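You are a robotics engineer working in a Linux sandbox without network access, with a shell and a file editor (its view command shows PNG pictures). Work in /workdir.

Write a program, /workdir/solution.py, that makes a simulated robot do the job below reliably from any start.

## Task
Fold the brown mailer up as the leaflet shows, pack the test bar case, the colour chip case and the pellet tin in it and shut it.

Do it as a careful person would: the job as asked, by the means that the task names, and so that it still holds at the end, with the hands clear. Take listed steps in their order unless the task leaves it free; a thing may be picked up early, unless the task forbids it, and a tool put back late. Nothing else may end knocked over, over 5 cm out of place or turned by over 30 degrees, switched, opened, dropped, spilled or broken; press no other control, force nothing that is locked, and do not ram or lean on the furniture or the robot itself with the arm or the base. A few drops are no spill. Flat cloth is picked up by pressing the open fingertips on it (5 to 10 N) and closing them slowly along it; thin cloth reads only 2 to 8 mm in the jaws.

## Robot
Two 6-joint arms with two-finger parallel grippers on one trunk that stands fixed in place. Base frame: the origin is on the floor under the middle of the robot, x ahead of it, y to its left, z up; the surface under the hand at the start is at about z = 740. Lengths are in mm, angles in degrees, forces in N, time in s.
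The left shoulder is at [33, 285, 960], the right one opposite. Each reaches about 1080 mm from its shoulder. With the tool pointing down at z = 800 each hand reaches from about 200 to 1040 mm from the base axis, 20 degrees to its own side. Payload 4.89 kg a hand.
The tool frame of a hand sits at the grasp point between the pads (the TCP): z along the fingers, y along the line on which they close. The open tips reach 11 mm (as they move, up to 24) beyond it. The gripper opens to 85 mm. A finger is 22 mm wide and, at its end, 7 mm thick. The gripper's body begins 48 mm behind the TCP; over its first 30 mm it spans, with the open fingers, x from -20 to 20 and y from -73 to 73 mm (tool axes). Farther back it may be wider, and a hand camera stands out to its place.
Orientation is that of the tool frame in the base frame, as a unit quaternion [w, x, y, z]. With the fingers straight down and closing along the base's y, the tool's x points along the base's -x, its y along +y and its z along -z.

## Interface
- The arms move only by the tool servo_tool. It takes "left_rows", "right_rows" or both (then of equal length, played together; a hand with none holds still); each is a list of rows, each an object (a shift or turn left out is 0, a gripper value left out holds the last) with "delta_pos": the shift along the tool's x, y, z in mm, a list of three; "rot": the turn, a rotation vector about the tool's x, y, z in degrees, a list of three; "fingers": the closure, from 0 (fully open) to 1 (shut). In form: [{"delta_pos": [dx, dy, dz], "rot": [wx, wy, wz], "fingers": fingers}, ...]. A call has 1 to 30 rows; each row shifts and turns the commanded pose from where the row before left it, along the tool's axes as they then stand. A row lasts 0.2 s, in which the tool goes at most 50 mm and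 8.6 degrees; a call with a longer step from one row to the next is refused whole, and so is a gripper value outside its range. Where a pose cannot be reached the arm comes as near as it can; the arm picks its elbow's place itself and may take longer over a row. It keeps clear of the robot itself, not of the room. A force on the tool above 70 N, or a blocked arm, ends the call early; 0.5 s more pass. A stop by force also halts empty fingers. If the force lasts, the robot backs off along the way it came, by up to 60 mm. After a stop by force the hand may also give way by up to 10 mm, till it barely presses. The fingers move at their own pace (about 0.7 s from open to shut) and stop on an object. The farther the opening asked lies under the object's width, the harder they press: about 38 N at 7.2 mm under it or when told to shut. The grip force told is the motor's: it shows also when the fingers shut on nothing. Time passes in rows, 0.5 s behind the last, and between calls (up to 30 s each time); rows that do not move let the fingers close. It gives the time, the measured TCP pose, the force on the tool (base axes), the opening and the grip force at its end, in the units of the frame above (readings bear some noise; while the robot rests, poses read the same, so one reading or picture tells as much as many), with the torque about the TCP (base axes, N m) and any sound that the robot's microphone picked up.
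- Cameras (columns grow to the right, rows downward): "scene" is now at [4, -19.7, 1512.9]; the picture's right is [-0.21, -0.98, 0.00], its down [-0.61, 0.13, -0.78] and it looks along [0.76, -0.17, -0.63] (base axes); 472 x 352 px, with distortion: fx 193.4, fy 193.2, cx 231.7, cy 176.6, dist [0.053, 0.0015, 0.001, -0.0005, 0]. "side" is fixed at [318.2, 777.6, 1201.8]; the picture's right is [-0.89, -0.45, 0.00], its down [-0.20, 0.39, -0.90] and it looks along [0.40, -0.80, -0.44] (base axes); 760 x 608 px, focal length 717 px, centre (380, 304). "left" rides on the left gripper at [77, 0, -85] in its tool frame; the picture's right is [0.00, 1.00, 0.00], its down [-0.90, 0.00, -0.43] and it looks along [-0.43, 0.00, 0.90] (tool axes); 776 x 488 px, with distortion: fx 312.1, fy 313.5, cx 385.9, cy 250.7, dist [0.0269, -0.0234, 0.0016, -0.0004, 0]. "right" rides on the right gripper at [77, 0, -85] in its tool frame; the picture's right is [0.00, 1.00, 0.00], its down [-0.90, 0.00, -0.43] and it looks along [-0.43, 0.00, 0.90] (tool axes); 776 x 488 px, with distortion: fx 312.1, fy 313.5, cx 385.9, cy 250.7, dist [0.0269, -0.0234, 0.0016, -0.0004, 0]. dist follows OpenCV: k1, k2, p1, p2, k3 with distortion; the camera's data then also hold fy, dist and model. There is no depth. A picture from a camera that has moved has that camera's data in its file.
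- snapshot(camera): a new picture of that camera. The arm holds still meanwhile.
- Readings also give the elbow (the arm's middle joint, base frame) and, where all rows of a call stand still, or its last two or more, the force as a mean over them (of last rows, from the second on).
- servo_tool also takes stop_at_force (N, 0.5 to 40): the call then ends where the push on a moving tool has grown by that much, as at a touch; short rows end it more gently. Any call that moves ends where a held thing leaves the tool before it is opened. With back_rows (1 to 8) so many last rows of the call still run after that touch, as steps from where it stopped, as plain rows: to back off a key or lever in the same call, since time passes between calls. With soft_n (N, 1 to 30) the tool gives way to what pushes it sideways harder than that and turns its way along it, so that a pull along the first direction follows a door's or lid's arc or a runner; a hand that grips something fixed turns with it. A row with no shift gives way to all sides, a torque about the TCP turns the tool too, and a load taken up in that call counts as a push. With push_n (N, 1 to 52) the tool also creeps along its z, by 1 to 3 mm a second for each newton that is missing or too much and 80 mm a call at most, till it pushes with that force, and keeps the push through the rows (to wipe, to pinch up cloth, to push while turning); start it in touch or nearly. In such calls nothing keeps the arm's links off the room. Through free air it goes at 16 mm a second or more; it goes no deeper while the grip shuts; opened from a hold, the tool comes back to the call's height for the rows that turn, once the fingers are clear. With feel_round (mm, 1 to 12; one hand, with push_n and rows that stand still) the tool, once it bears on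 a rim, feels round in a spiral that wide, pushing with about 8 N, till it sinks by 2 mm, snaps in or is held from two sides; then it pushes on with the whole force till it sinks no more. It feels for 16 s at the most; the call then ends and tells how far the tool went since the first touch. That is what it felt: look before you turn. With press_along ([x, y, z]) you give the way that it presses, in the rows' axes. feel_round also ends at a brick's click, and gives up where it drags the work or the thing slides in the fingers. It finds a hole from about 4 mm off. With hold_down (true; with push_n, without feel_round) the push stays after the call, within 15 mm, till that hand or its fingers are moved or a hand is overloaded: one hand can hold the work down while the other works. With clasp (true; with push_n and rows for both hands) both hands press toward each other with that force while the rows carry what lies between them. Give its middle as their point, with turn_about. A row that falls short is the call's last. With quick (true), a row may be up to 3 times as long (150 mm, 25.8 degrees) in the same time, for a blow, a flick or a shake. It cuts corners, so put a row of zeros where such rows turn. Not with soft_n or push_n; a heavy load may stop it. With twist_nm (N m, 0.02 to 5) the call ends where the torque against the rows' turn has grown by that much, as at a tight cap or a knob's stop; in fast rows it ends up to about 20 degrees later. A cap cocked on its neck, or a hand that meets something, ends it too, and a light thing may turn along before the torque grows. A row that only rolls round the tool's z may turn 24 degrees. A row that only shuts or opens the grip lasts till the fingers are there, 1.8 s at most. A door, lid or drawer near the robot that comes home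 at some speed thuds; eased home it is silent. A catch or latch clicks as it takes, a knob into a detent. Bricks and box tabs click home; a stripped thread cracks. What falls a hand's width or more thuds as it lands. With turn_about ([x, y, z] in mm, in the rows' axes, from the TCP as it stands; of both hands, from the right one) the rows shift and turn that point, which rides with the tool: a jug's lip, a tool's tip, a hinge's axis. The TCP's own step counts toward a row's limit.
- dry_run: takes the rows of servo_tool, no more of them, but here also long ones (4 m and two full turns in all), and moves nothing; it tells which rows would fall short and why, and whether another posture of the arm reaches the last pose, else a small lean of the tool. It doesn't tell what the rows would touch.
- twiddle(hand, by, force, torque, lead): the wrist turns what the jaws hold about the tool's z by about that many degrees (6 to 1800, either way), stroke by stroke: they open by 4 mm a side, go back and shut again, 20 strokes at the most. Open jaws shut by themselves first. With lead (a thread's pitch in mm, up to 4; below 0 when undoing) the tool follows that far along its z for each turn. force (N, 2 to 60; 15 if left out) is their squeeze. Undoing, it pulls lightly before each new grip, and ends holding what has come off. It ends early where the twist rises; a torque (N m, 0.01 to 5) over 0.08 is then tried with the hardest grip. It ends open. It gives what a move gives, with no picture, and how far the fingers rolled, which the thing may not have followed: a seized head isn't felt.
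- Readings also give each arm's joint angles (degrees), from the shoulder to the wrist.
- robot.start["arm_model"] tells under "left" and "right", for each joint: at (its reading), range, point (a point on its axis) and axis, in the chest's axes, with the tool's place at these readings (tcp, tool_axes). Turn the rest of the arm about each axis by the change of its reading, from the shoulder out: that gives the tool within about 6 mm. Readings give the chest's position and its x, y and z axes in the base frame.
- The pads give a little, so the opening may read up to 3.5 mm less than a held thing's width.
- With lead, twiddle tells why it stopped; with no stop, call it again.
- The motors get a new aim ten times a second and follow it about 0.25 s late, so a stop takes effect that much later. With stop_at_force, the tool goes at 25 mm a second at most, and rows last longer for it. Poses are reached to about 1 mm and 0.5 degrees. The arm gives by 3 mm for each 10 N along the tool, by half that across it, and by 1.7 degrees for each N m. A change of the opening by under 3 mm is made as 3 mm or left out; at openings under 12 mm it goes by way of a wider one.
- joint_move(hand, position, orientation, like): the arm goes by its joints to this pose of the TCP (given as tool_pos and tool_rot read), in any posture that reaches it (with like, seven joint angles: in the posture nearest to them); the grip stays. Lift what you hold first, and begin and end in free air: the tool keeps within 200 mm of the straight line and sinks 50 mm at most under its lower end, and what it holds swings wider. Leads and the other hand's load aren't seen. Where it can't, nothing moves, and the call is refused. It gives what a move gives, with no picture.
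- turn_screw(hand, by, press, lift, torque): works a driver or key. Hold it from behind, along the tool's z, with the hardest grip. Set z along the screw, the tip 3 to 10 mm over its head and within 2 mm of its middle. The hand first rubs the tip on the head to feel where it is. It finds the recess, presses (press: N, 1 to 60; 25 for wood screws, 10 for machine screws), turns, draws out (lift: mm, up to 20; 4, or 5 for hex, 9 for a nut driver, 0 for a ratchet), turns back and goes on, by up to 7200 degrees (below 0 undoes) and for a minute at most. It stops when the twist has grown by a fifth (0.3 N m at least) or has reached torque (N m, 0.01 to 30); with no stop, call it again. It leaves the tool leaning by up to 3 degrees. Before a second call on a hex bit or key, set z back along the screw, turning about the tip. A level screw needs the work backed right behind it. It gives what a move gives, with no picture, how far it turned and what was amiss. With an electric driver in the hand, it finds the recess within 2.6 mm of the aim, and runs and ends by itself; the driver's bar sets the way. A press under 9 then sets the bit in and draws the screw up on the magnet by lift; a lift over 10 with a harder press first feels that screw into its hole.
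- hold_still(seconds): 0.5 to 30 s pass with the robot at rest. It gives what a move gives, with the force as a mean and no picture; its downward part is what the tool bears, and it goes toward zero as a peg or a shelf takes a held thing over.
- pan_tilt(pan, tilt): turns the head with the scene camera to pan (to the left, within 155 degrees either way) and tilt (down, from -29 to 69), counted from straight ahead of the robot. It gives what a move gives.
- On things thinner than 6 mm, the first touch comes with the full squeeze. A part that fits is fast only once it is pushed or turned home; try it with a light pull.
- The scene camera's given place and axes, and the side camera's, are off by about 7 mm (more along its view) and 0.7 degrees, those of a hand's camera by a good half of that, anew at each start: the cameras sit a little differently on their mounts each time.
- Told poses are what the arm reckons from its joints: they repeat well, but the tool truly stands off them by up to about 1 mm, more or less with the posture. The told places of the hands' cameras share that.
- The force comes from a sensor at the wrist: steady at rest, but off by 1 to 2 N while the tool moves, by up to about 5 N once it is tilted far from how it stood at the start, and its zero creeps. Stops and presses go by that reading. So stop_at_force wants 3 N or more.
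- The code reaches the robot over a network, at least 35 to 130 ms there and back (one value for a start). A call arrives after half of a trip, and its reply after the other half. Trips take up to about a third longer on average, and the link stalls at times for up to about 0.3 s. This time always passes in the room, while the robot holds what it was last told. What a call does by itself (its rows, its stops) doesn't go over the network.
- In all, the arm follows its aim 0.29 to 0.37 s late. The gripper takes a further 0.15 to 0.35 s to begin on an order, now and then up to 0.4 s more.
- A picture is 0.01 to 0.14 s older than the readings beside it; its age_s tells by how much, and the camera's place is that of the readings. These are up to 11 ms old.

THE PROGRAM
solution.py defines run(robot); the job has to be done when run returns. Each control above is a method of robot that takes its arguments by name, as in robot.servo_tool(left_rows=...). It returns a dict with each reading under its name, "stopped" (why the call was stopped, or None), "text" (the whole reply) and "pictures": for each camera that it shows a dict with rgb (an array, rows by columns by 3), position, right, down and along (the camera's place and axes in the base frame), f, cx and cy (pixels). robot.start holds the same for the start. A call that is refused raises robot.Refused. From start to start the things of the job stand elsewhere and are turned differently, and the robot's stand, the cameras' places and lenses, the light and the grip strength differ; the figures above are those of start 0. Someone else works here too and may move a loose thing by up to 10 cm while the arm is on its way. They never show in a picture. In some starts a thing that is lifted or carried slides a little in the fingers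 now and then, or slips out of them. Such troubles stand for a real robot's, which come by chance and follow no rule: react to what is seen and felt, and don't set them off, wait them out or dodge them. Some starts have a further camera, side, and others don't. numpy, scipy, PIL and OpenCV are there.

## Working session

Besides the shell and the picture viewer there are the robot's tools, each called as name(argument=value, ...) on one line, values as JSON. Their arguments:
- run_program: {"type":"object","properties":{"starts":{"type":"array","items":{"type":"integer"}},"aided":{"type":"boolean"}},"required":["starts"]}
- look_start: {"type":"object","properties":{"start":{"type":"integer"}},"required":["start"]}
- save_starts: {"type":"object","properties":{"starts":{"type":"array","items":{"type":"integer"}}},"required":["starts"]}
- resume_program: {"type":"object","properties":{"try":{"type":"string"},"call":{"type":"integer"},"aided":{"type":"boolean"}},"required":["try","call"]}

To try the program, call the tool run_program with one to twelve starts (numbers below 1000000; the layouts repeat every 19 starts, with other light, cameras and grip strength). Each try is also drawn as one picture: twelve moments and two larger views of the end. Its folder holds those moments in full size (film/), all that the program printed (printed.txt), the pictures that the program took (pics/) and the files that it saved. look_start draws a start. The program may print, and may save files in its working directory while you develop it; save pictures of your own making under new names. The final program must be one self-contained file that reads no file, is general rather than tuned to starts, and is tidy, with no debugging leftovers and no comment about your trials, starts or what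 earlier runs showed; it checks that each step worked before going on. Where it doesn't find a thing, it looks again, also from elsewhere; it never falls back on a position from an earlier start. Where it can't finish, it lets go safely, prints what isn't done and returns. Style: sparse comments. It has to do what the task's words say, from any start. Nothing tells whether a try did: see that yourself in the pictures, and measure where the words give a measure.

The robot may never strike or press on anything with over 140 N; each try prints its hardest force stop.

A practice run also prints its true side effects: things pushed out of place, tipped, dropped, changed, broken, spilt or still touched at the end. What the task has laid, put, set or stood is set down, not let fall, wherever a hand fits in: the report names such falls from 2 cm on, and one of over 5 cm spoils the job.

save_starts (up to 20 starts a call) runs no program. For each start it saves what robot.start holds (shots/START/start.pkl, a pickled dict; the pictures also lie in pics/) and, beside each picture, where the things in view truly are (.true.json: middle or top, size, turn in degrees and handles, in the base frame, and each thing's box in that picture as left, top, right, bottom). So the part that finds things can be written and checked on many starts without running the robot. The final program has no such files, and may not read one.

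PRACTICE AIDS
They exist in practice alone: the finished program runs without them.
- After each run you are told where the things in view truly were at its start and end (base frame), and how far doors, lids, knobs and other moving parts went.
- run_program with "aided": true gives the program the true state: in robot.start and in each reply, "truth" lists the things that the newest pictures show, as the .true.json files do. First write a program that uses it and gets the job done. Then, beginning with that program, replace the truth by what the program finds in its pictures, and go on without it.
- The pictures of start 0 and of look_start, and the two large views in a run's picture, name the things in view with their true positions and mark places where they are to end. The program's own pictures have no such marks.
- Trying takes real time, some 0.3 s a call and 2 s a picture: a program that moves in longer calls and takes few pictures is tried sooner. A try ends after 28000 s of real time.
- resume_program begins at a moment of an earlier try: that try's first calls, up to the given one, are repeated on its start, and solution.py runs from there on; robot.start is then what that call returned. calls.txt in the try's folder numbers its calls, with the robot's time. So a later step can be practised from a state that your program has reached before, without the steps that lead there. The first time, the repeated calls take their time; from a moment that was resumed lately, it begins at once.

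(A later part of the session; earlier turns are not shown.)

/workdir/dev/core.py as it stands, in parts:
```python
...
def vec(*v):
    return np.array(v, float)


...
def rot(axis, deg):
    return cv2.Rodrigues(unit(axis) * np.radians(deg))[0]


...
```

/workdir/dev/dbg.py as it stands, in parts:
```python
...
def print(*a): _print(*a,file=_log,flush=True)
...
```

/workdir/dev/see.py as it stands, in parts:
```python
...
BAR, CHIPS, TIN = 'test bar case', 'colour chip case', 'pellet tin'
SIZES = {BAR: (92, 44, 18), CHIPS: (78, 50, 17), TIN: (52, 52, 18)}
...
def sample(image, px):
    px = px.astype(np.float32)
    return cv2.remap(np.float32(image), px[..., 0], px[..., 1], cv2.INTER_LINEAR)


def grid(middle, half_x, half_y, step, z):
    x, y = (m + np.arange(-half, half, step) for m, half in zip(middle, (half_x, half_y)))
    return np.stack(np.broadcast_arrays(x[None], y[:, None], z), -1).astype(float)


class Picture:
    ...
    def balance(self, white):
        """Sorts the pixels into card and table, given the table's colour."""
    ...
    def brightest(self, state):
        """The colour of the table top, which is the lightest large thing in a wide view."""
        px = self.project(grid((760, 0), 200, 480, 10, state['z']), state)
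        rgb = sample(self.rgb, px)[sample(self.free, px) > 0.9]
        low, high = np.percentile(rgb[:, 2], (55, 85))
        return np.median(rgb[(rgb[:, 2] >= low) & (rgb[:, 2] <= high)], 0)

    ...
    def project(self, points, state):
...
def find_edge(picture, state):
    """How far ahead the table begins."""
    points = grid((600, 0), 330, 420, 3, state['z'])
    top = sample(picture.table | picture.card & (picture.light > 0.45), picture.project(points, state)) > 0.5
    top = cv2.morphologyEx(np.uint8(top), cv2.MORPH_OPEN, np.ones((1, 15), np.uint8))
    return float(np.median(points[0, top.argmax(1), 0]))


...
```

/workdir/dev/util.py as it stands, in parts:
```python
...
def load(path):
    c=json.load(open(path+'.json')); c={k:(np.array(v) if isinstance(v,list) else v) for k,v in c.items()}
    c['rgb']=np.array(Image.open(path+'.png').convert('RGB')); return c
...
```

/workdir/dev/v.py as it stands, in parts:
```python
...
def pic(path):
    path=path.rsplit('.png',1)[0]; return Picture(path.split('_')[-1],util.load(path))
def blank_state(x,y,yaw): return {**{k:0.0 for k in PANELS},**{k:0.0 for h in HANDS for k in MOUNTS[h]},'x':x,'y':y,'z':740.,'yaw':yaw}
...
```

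```bash
cd /workdir && cat >> dev/see.py <<'E'


def find_spots(picture, state, points):
    """Rough places of the things to pack: dark spots on the table, told apart by their tint."""
    step = points[0, 1, 0] - points[0, 0, 0]
    disc = lambda mm: cv2.getStructuringElement(cv2.MORPH_ELLIPSE, (2 * round(mm / step / 2) + 1,) * 2)
    px = picture.project(points + 12 * Z, state)
    colour, light = sample(picture.colour, px), sample(picture.light, px)
    card = cv2.morphologyEx(np.uint8(sample(picture.card, px) > 0.5), cv2.MORPH_OPEN, disc(12))
    dark = 1 - light / (cv2.morphologyEx(light, cv2.MORPH_CLOSE, disc(90)) + 1e-3)
    mask = (dark > 0.22) & (cv2.dilate(card, disc(10)) == 0) & (sample(picture.free, px) > 0.99)
    count, labels = cv2.connectedComponents(cv2.morphologyEx(np.uint8(mask), cv2.MORPH_CLOSE, disc(22)))
    spots = {}
    for i in range(1, count):
        blob = labels == i
        area, size = blob.sum() * step ** 2, max(cv2.minAreaRect(np.float32(points[blob][:, :2]))[1])
        if area < 500 or size > 135:
            continue
        r, g, b = colour[blob & mask].mean(0) / light[blob & mask].mean()
        name = BAR if b - r > 0.25 and b - g > 0.08 else CHIPS if g - r > 0.15 and g > b else TIN
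        around = (cv2.dilate(np.uint8(blob), disc(40)) > 0) & ~blob
        merit = sample(picture.table | picture.card, px)[around].mean() - abs(np.log(area / np.prod(SIZES[name][:2]))) / 2
        find_spots.last.append((name[:4], points[blob].mean(0)[:2].round(), area, round(size), vec(r, g, b), round(float(merit), 2)))
        if merit > spots.get(name, (0.2,))[0] and (name != TIN or r - b < 0.2):
            spots[name] = merit, points[blob].mean(0)
    return {name: place for name, (_, place) in spots.items()}
E
cat > tmp/sv.py <<'E'
exec(open('/workdir/dev/v.py').read())
for n in range(19):
    p=pic(f'shots/{n}/pics/000_scene'); st=blank_state(0,0,0); p.balance(p.brightest(st))
    th={t['name']:t for t in json.load(open(f'shots/{n}/pics/000_scene.true.json'))['things']}
    e=find_edge(p,st); find_spots.last=[]; t=time.time()
    S=find_spots(p,st,grid((e+250,0),235,600,4,740))
    o=f'{n} {time.time()-t:.1f}s'
    for k in SIZES: o+=f" | {(S[k]-th[k]['centre'])[:2].round(0) if k in S and k in th else (k in S,k in th)}"
    print(o, '  ', ' '.join(f"{l[0]}:{l[4]}:{l[5]}" for l in find_spots.last))
res=pickle.load(open('tmp/cal.pkl','rb'))
for r,(st,fs) in res.items():
    th=pickle.load(open(f'runs/{r}/th.pkl','rb')); W={}
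    for f in fs[:2]: p=pic(f); W[p.camera]=p.brightest(st)
    al=sorted(glob.glob(f'runs/{r}/pics/*_left.png')+glob.glob(f'runs/{r}/pics/*_right.png'))[-3:]
    for f,k in zip(al,SIZES):
        p=pic(f); p.balance(W[p.camera]); t=time.time(); find_spots.last=[]
        S=find_spots(p,st,grid(th[k]['centre'][:2],200,200,3,740))
        c=vec(*th[k]['centre'][:2],757)+rot(Z,th[k]['yaw'])@vec(SIZES[k][0]/2-5,0,0); col=sample(p.colour,p.project(c[None,None],st))[0,0]
        print(r,k,(S[k]-th[k]['centre'])[:2],col/col.mean(),round(col.mean(),2),[l[4:] for l in find_spots.last])
E
python3 tmp/sv.py
```

```text
0 0.0s | [-10. -10.] | [-13.  -7.] | [-14.   4.]    pell:[0.9  0.91 0.91]:0.82 pell:[0.92 0.93 0.94]:0.77 pell:[0.92 0.92 0.93]:0.9 colo:[0.82 1.07 0.95]:0.93 pell:[0.93 0.94 0.94]:0.76 test:[0.74 0.91 1.2 ]:0.9
1 0.0s | [-10.  -9.] | [-9. -5.] | [-1.  2.]    pell:[0.94 0.95 0.95]:0.93 colo:[0.82 1.05 0.92]:0.8 test:[0.7  0.89 1.2 ]:0.89
2 0.0s | [-0. -6.] | [-0.  0.] | [ 6. -2.]    pell:[0.95 0.96 0.95]:0.95 test:[0.74 0.91 1.22]:0.95 colo:[0.84 1.07 0.94]:0.9
3 0.0s | [  0. -11.] | [ 0. -8.] | [11. -6.]    pell:[0.93 0.94 0.94]:1.0 colo:[0.8  1.03 0.91]:0.87 test:[0.73 0.89 1.18]:0.95
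4 0.0s | [11.  1.] | [8. 1.] | [ 1. -1.]    pell:[0.86 0.88 0.88]:0.99 pell:[0.89 0.92 0.92]:1.0 pell:[0.86 0.87 0.88]:0.87 colo:[0.78 1.   0.91]:0.91 test:[0.71 0.87 1.14]:0.81
5 0.0s | [-20.  -6.] | [-26.  -2.] | [ 55. 127.]    pell:[0.92 0.91 0.89]:0.61 colo:[0.83 1.05 0.91]:0.94 test:[0.74 0.9  1.18]:0.93
6 0.0s | (False, True) | [-1.  1.] | [ 50. 739.]    pell:[0.92 0.92 0.93]:0.47 pell:[0.93 0.94 0.95]:0.56 colo:[0.83 1.05 0.94]:0.91 pell:[0.91 0.92 0.93]:0.87
7 0.0s | [-7. -6.] | [-12.  -4.] | [-6. -0.]    pell:[0.91 0.89 0.87]:0.58 pell:[0.92 0.92 0.91]:1.0 pell:[0.94 0.91 0.88]:0.87 colo:[0.79 1.   0.86]:0.92 test:[0.72 0.87 1.14]:0.91
8 0.0s | [-23.   3.] | [-22.   3.] | [-20.  20.]    pell:[0.89 0.88 0.85]:0.61 pell:[0.9  0.9  0.88]:0.48 pell:[0.92 0.92 0.91]:0.99 colo:[0.84 1.06 0.92]:0.91 pell:[0.92 0.92 0.89]:0.84 test:[0.78 0.89 1.09]:0.9 pell:[0.94 0.94 0.91]:0.98
9 0.0s | [-1.  5.] | [-6.  4.] | [-10.  22.]    pell:[0.92 0.92 0.91]:0.24 pell:[0.93 0.94 0.93]:0.94 colo:[0.84 1.02 0.92]:0.87 pell:[0.93 0.93 0.92]:0.17 test:[0.77 0.9  1.12]:0.92
10 0.0s | [-6.  5.] | [-5. -0.] | [-3. 11.]    pell:[0.94 0.94 0.92]:0.9 test:[0.71 0.87 1.16]:0.88 colo:[0.8  1.06 0.9 ]:0.94
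11 0.0s | [ -2. -12.] | [ -8. -14.] | [ 5. -7.]    pell:[0.94 0.94 0.94]:0.94 pell:[0.91 0.9  0.89]:0.63 pell:[0.91 0.9  0.89]:0.51 test:[0.72 0.89 1.2 ]:0.91 colo:[0.83 1.07 0.92]:0.9
12 0.0s | [-30.   6.] | [-32.   7.] | [-33.  16.]    pell:[0.94 0.96 0.95]:0.99 colo:[0.82 1.04 0.92]:0.88 pell:[0.91 0.92 0.91]:0.66 test:[0.74 0.91 1.19]:0.87 pell:[0.91 0.92 0.9 ]:0.74
13 0.0s | [-13.  -5.] | [-9. -7.] | [-8.  6.]    pell:[0.94 0.95 0.93]:0.98 pell:[0.92 0.9  0.88]:0.81 test:[0.71 0.88 1.18]:0.91 colo:[0.82 1.08 0.93]:0.91 pell:[0.94 0.93 0.91]:0.95
14 0.0s | (False, True) | (False, True) | [ 6. -7.]    pell:[0.92 0.92 0.89]:0.75 pell:[0.95 0.95 0.94]:0.87 pell:[0.91 0.91 0.9 ]:0.66
15 0.0s | [-26.  -4.] | [-20.  -4.] | [-30.  16.]    pell:[0.91 0.91 0.88]:0.79 pell:[0.92 0.92 0.9 ]:0.8 pell:[0.92 0.92 0.89]:0.71 colo:[0.86 1.05 0.93]:0.91 test:[0.74 0.88 1.13]:0.92 pell:[0.94 0.94 0.91]:0.71
16 0.0s | [-27.  -5.] | [-22.  -4.] | [-16.  11.]    pell:[0.94 0.95 0.94]:0.96 test:[0.75 0.91 1.19]:0.88 colo:[0.84 1.08 0.93]:0.92
17 0.0s | [-6.  7.] | [-6.  6.] | [-3. 14.]    pell:[0.93 0.94 0.94]:0.98 pell:[0.9 0.9 0.9]:0.46 colo:[0.84 1.02 0.92]:0.9 test:[0.75 0.89 1.15]:0.86
18 0.0s | [-12.  -3.] | [-12.  -4.] | [-22.   4.]    pell:[0.95 0.95 0.94]:1.0 pell:[1.05 0.91 0.78]:0.15 test:[0.75 0.91 1.21]:0.92 colo:[0.84 1.07 0.94]:0.93
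032_start1 test bar case [1.05 1.87] [0.6  0.91 1.49] 0.68 [(array([0.76, 0.94, 1.24]), 0.8)]
032_start1 colour chip case [0.   1.69] [0.7  1.34 0.96] 0.55 [(array([0.81, 1.11, 0.99]), 0.82)]
032_start1 pellet tin [1.97 0.5 ] [1.03 1.01 0.96] 0.48 [(array([0.97, 0.98, 1.  ]), 0.89)]
032_start15 test bar case [-1.58  2.76] [0.52 0.91 1.57] 0.43 [(array([0.79, 0.95, 1.22]), 0.54)]Traceback (most recent call last):
  File "/workdir/tmp/sv.py", line 19, in <module>
    print(r,k,(S[k]-th[k]['centre'])[:2],col/col.mean(),round(col.mean(),2),[l[4:] for l in find_spots.last])
               ~^^^
KeyError: 'colour chip case'
```

```bash
cd /workdir && python3 - <<'E'
s=open('dev/see.py').read()
s=s[:s.index("def find_spots")]
s+='''def find_spots(picture, state, points):
    """Rough places of the things to pack: the bluest spot, the greenest, and a grey one that is darker than the table."""
    step = points[0, 1, 0] - points[0, 0, 0]
    disc = lambda mm: cv2.getStructuringElement(cv2.MORPH_ELLIPSE, (2 * round(mm / step / 2) + 1,) * 2)
    mean = lambda image, mm: cv2.filter2D(np.float32(image), -1, disc(mm) / disc(mm).sum())
    px = picture.project(points + 12 * Z, state)
    seen = sample(picture.free, px) > 0.99
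    colour, light = sample(picture.colour, px), sample(picture.light, px)
    r, g, b = cv2.split(mean(colour, 45) / (mean(light, 45)[..., None] + 0.05))
    card = cv2.dilate(np.uint8(sample(picture.card, px) > 0.5), disc(10)) > 0
    dark = np.clip(1 - light / (cv2.morphologyEx(light, cv2.MORPH_CLOSE, disc(90)) + 1e-3), 0, 0.4) * ~card
    blue, green = np.minimum(b - g, b - r), 2 * np.minimum(g - r, g - b)
    grey = 2 * mean(dark, 50) - 2.5 * mean(dark, 130) - 2 * cv2.dilate(np.maximum(np.maximum(blue, green), 0), disc(30))
    grey -= np.maximum(r - b - 0.1, 0) + (mean(light, 130) < 0.55)
    spots = {}
    for name, score in ((BAR, blue), (CHIPS, green), (TIN, grey)):
        best = np.unravel_index((score * seen).argmax(), score.shape)
        sc = score * seen; sc[max(0,best[0]-20):best[0]+20,max(0,best[1]-20):best[1]+20]=0; find_spots.last.append((round(float(score[best]),2),round(float(sc.max()),2)))
        if score[best] > 0.1:
            spots[name] = points[best]
    return spots
'''
open('dev/see.py','w').write(s)
t=open('tmp/sv.py').read()
t=t.replace("""' '.join(f"{l[0]}:{l[4]}:{l[5]}" for l in find_spots.last)""","find_spots.last").replace("[l[4:] for l in find_spots.last]","find_spots.last").replace("grid((e+250,0),235,600,4,740)","grid((e+245,0),220,580,4,740)")
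open('tmp/sv.py','w').write(t)
E
python3 tmp/sv.py
```

```text
0 0.0s | [-34.  -2.] | [-11. -26.] | [276. -38.]    [(0.3, 0.15), (0.18, 0.02), (0.38, 0.37)]
1 0.0s | [-23. -29.] | [-25. -25.] | [-3. 15.]    [(0.34, 0.08), (0.29, 0.04), (0.25, 0.03)]
2 0.0s | [-25.  -3.] | [-19. -15.] | [-4. -4.]    [(0.3, 0.16), (0.28, 0.08), (0.32, 0.03)]
3 0.0s | [-27. -16.] | [-13. -29.] | [5. 2.]    [(0.27, 0.15), (0.27, 0.05), (0.37, 0.04)]
4 0.0s | [ 21. -24.] | [-10. -10.] | [350. -80.]    [(0.28, 0.11), (0.26, 0.07), (0.45, 0.42)]
5 0.0s | [ -6. -26.] | [-42.  10.] | [  8. 137.]    [(0.24, 0.07), (0.24, 0.06), (0.35, 0.27)]
6 0.0s | [-10. -20.] | [-17.  12.] | [ 35. 733.]    [(0.31, 0.11), (0.22, 0.06), (0.31, 0.28)]
7 0.0s | [-23. -30.] | [-13. -25.] | [170.  59.]    [(0.3, 0.1), (0.23, 0.04), (0.35, 0.28)]
8 0.0s | [-46.  -2.] | [-38.  14.] | [245. 743.]    [(0.25, 0.12), (0.24, 0.05), (0.42, 0.4)]
9 0.0s | [-29.   1.] | [-16. -15.] | [-26.  26.]    [(0.26, 0.13), (0.22, 0.02), (0.25, 0.06)]
10 0.0s | [ -2. -21.] | [ -7. -22.] | [-9. 17.]    [(0.26, 0.09), (0.28, 0.03), (0.32, 0.07)]
11 0.0s | [-24. -31.] | [ -5. -32.] | [276.  10.]    [(0.31, 0.1), (0.25, 0.04), (0.33, 0.28)]
12 0.0s | [-36. -21.] | [-48.  -9.] | [220. 739.]    [(0.31, 0.12), (0.26, 0.04), (0.43, 0.36)]
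13 0.0s | [-33. -20.] | [-28. -26.] | [211. 709.]    [(0.32, 0.11), (0.29, 0.03), (0.47, 0.41)]
14 0.0s | [-16. -23.] | [-18.  11.] | [ 291. -167.]    [(0.3, 0.07), (0.21, 0.06), (0.45, 0.39)]
15 0.0s | [-40.  16.] | [-37. -22.] | [182.  15.]    [(0.23, 0.06), (0.25, 0.03), (0.47, 0.39)]
16 0.0s | [-46.   7.] | [-25. -24.] | [ 234. 1025.]    [(0.3, 0.12), (0.26, 0.04), (0.36, 0.35)]
17 0.0s | [ -1. -22.] | [-24.  -9.] | [  37. -391.]    [(0.29, 0.02), (0.25, 0.04), (0.26, 0.25)]
18 0.0s | [-26. -20.] | [-18. -25.] | [-27.  13.]    [(0.3, 0.06), (0.27, 0.04), (0.27, 0.05)]
032_start1 test bar case [19. 28.] [0.6  0.91 1.49] 0.68 [(0.26, 0.2), (0.15, -0.0), (0.01, 0.01)]
032_start1 colour chip case [16. 25.] [0.7  1.34 0.96] 0.55 [(0.01, 0.01), (0.17, 0.1), (0.06, 0.05)]
032_start1 pellet tin [10. 13.] [1.03 1.01 0.96] 0.48 [(0.02, 0.01), (0.01, 0.01), (0.24, 0.11)]
032_start15 test bar case [-20.  22.] [0.52 0.91 1.57] 0.43 [(0.27, 0.16), (0.0, 0.0), (0.04, 0.0)]
032_start15 colour chip case [-17. -20.] [0.67 1.4  0.94] 0.41 [(0.02, 0.01), (0.2, 0.12), (0.12, 0.09)]
032_start15 pellet tin [ -2. -14.] [1.03 1.   0.97] 0.62 [(0.02, 0.02), (0.01, 0.01), (0.21, 0.14)]
032_start11 test bar case [25. 19.] [0.67 0.92 1.41] 0.66 [(0.24, 0.15), (-0.0, -0.0), (0.06, 0.06)]
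032_start11 colour chip case [ 16. -26.] [0.74 1.31 0.95] 0.48 [(0.01, 0.01), (0.18, 0.14), (0.15, 0.15)]
032_start11 pellet tin [  1. -11.] [1.03 1.01 0.96] 0.43 [(0.02, 0.01), (0.01, 0.01), (0.22, 0.08)]
```

```bash
cd /workdir && python3 - <<'E'
s=open('dev/see.py').read()
s=s.replace("mean(colour, 45) / (mean(light, 45)[..., None] + 0.05)","mean(colour, 80) / (mean(light, 80)[..., None] + 0.05)")
s=s.replace("blue, green = np.minimum(b - g, b - r), 2 * np.minimum(g - r, g - b)","blue, green = 2 * np.minimum(b - g, b - r), 4 * np.minimum(g - r, g - b)")
s=s.replace("grey = 2 * mean(dark, 50) - 2.5 * mean(dark, 130) - 2 * cv2.dilate(np.maximum(np.maximum(blue, green), 0), disc(30))","grey = 3 * (mean(dark, 60) - mean(dark, 130)) - 3 * np.maximum(np.maximum(blue, green) - 0.03, 0)")
s=s.replace("grey -= np.maximum(r - b - 0.1, 0) + (mean(light, 130) < 0.55)","grey -= 10 * mean(light < 0.25, 100) + (mean(light, 130) < 0.55)")
open('dev/see.py','w').write(s)
E
python3 tmp/sv.py | head -19; cat dev/e13.py | head -8 >/dev/null
```

```text
0 0.0s | [-6. -6.] | [-3. -2.] | [-12.   2.]    [(0.33, 0.08), (0.27, 0.02), (0.37, 0.35)]
1 0.0s | [-3. -5.] | [-5. -5.] | [1. 3.]    [(0.33, 0.04), (0.31, 0.03), (0.41, 0.05)]
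2 0.0s | [3. 1.] | [9. 1.] | [4. 0.]    [(0.33, 0.08), (0.28, 0.05), (0.44, 0.04)]
3 0.0s | [-55. -16.] | [ 3. -5.] | [ 9. -6.]    [(0.35, 0.23), (0.31, 0.02), (0.45, 0.06)]
4 0.0s | [17.  4.] | [10. -2.] | [2. 0.]    [(0.36, 0.04), (0.23, 0.06), (0.44, 0.22)]
5 0.0s | [-14.  -2.] | [-18.   2.] | [-16.  13.]    [(0.33, 0.03), (0.32, 0.04), (0.27, 0.13)]
6 0.0s | [-2.  0.] | [7. 8.] | [-1.  1.]    [(0.31, 0.08), (0.26, 0.03), (0.44, 0.28)]
7 0.0s | [-7. -6.] | [-1. -1.] | [-6. -1.]    [(0.3, 0.06), (0.31, 0.02), (0.4, 0.13)]
8 0.0s | [-18.   6.] | [-14.  10.] | [245. 603.]    [(0.28, 0.06), (0.34, 0.02), (0.44, 0.4)]
9 0.0s | [3. 9.] | [0. 9.] | [-10.  18.]    [(0.27, 0.06), (0.24, 0.01), (0.38, 0.09)]
10 0.0s | [2. 7.] | [1. 2.] | [-1.  9.]    [(0.35, 0.03), (0.33, 0.02), (0.41, 0.06)]
11 0.0s | [ 4. -7.] | [ 3. -8.] | [ 4. -6.]    [(0.31, 0.04), (0.33, 0.03), (0.49, 0.27)]
12 0.0s | [-28.  -1.] | [-28.   7.] | [220. 735.]    [(0.32, 0.07), (0.29, 0.06), (0.44, 0.43)]
13 0.0s | [-5.  0.] | [-4. -6.] | [211. 705.]    [(0.31, 0.04), (0.32, 0.03), (0.55, 0.43)]
14 0.0s | [ 0. -7.] | [ 6. -1.] | [ 291. -167.]    [(0.28, 0.04), (0.28, 0.04), (0.42, 0.4)]
15 0.0s | [-20.   0.] | [-17.  -2.] | [182.  15.]    [(0.31, 0.03), (0.27, 0.01), (0.46, 0.36)]
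16 0.0s | [-22.  -1.] | [-61.  -8.] | [-14.   9.]    [(0.34, 0.06), (0.32, 0.1), (0.47, 0.12)]
17 0.0s | [-1.  2.] | [-4.  7.] | [-3. 13.]    [(0.32, 0.02), (0.23, 0.02), (0.4, 0.24)]
18 0.0s | [-6.  0.] | [-6. -1.] | [-23.   5.]    [(0.3, 0.03), (0.28, 0.02), (0.4, 0.09)]
```

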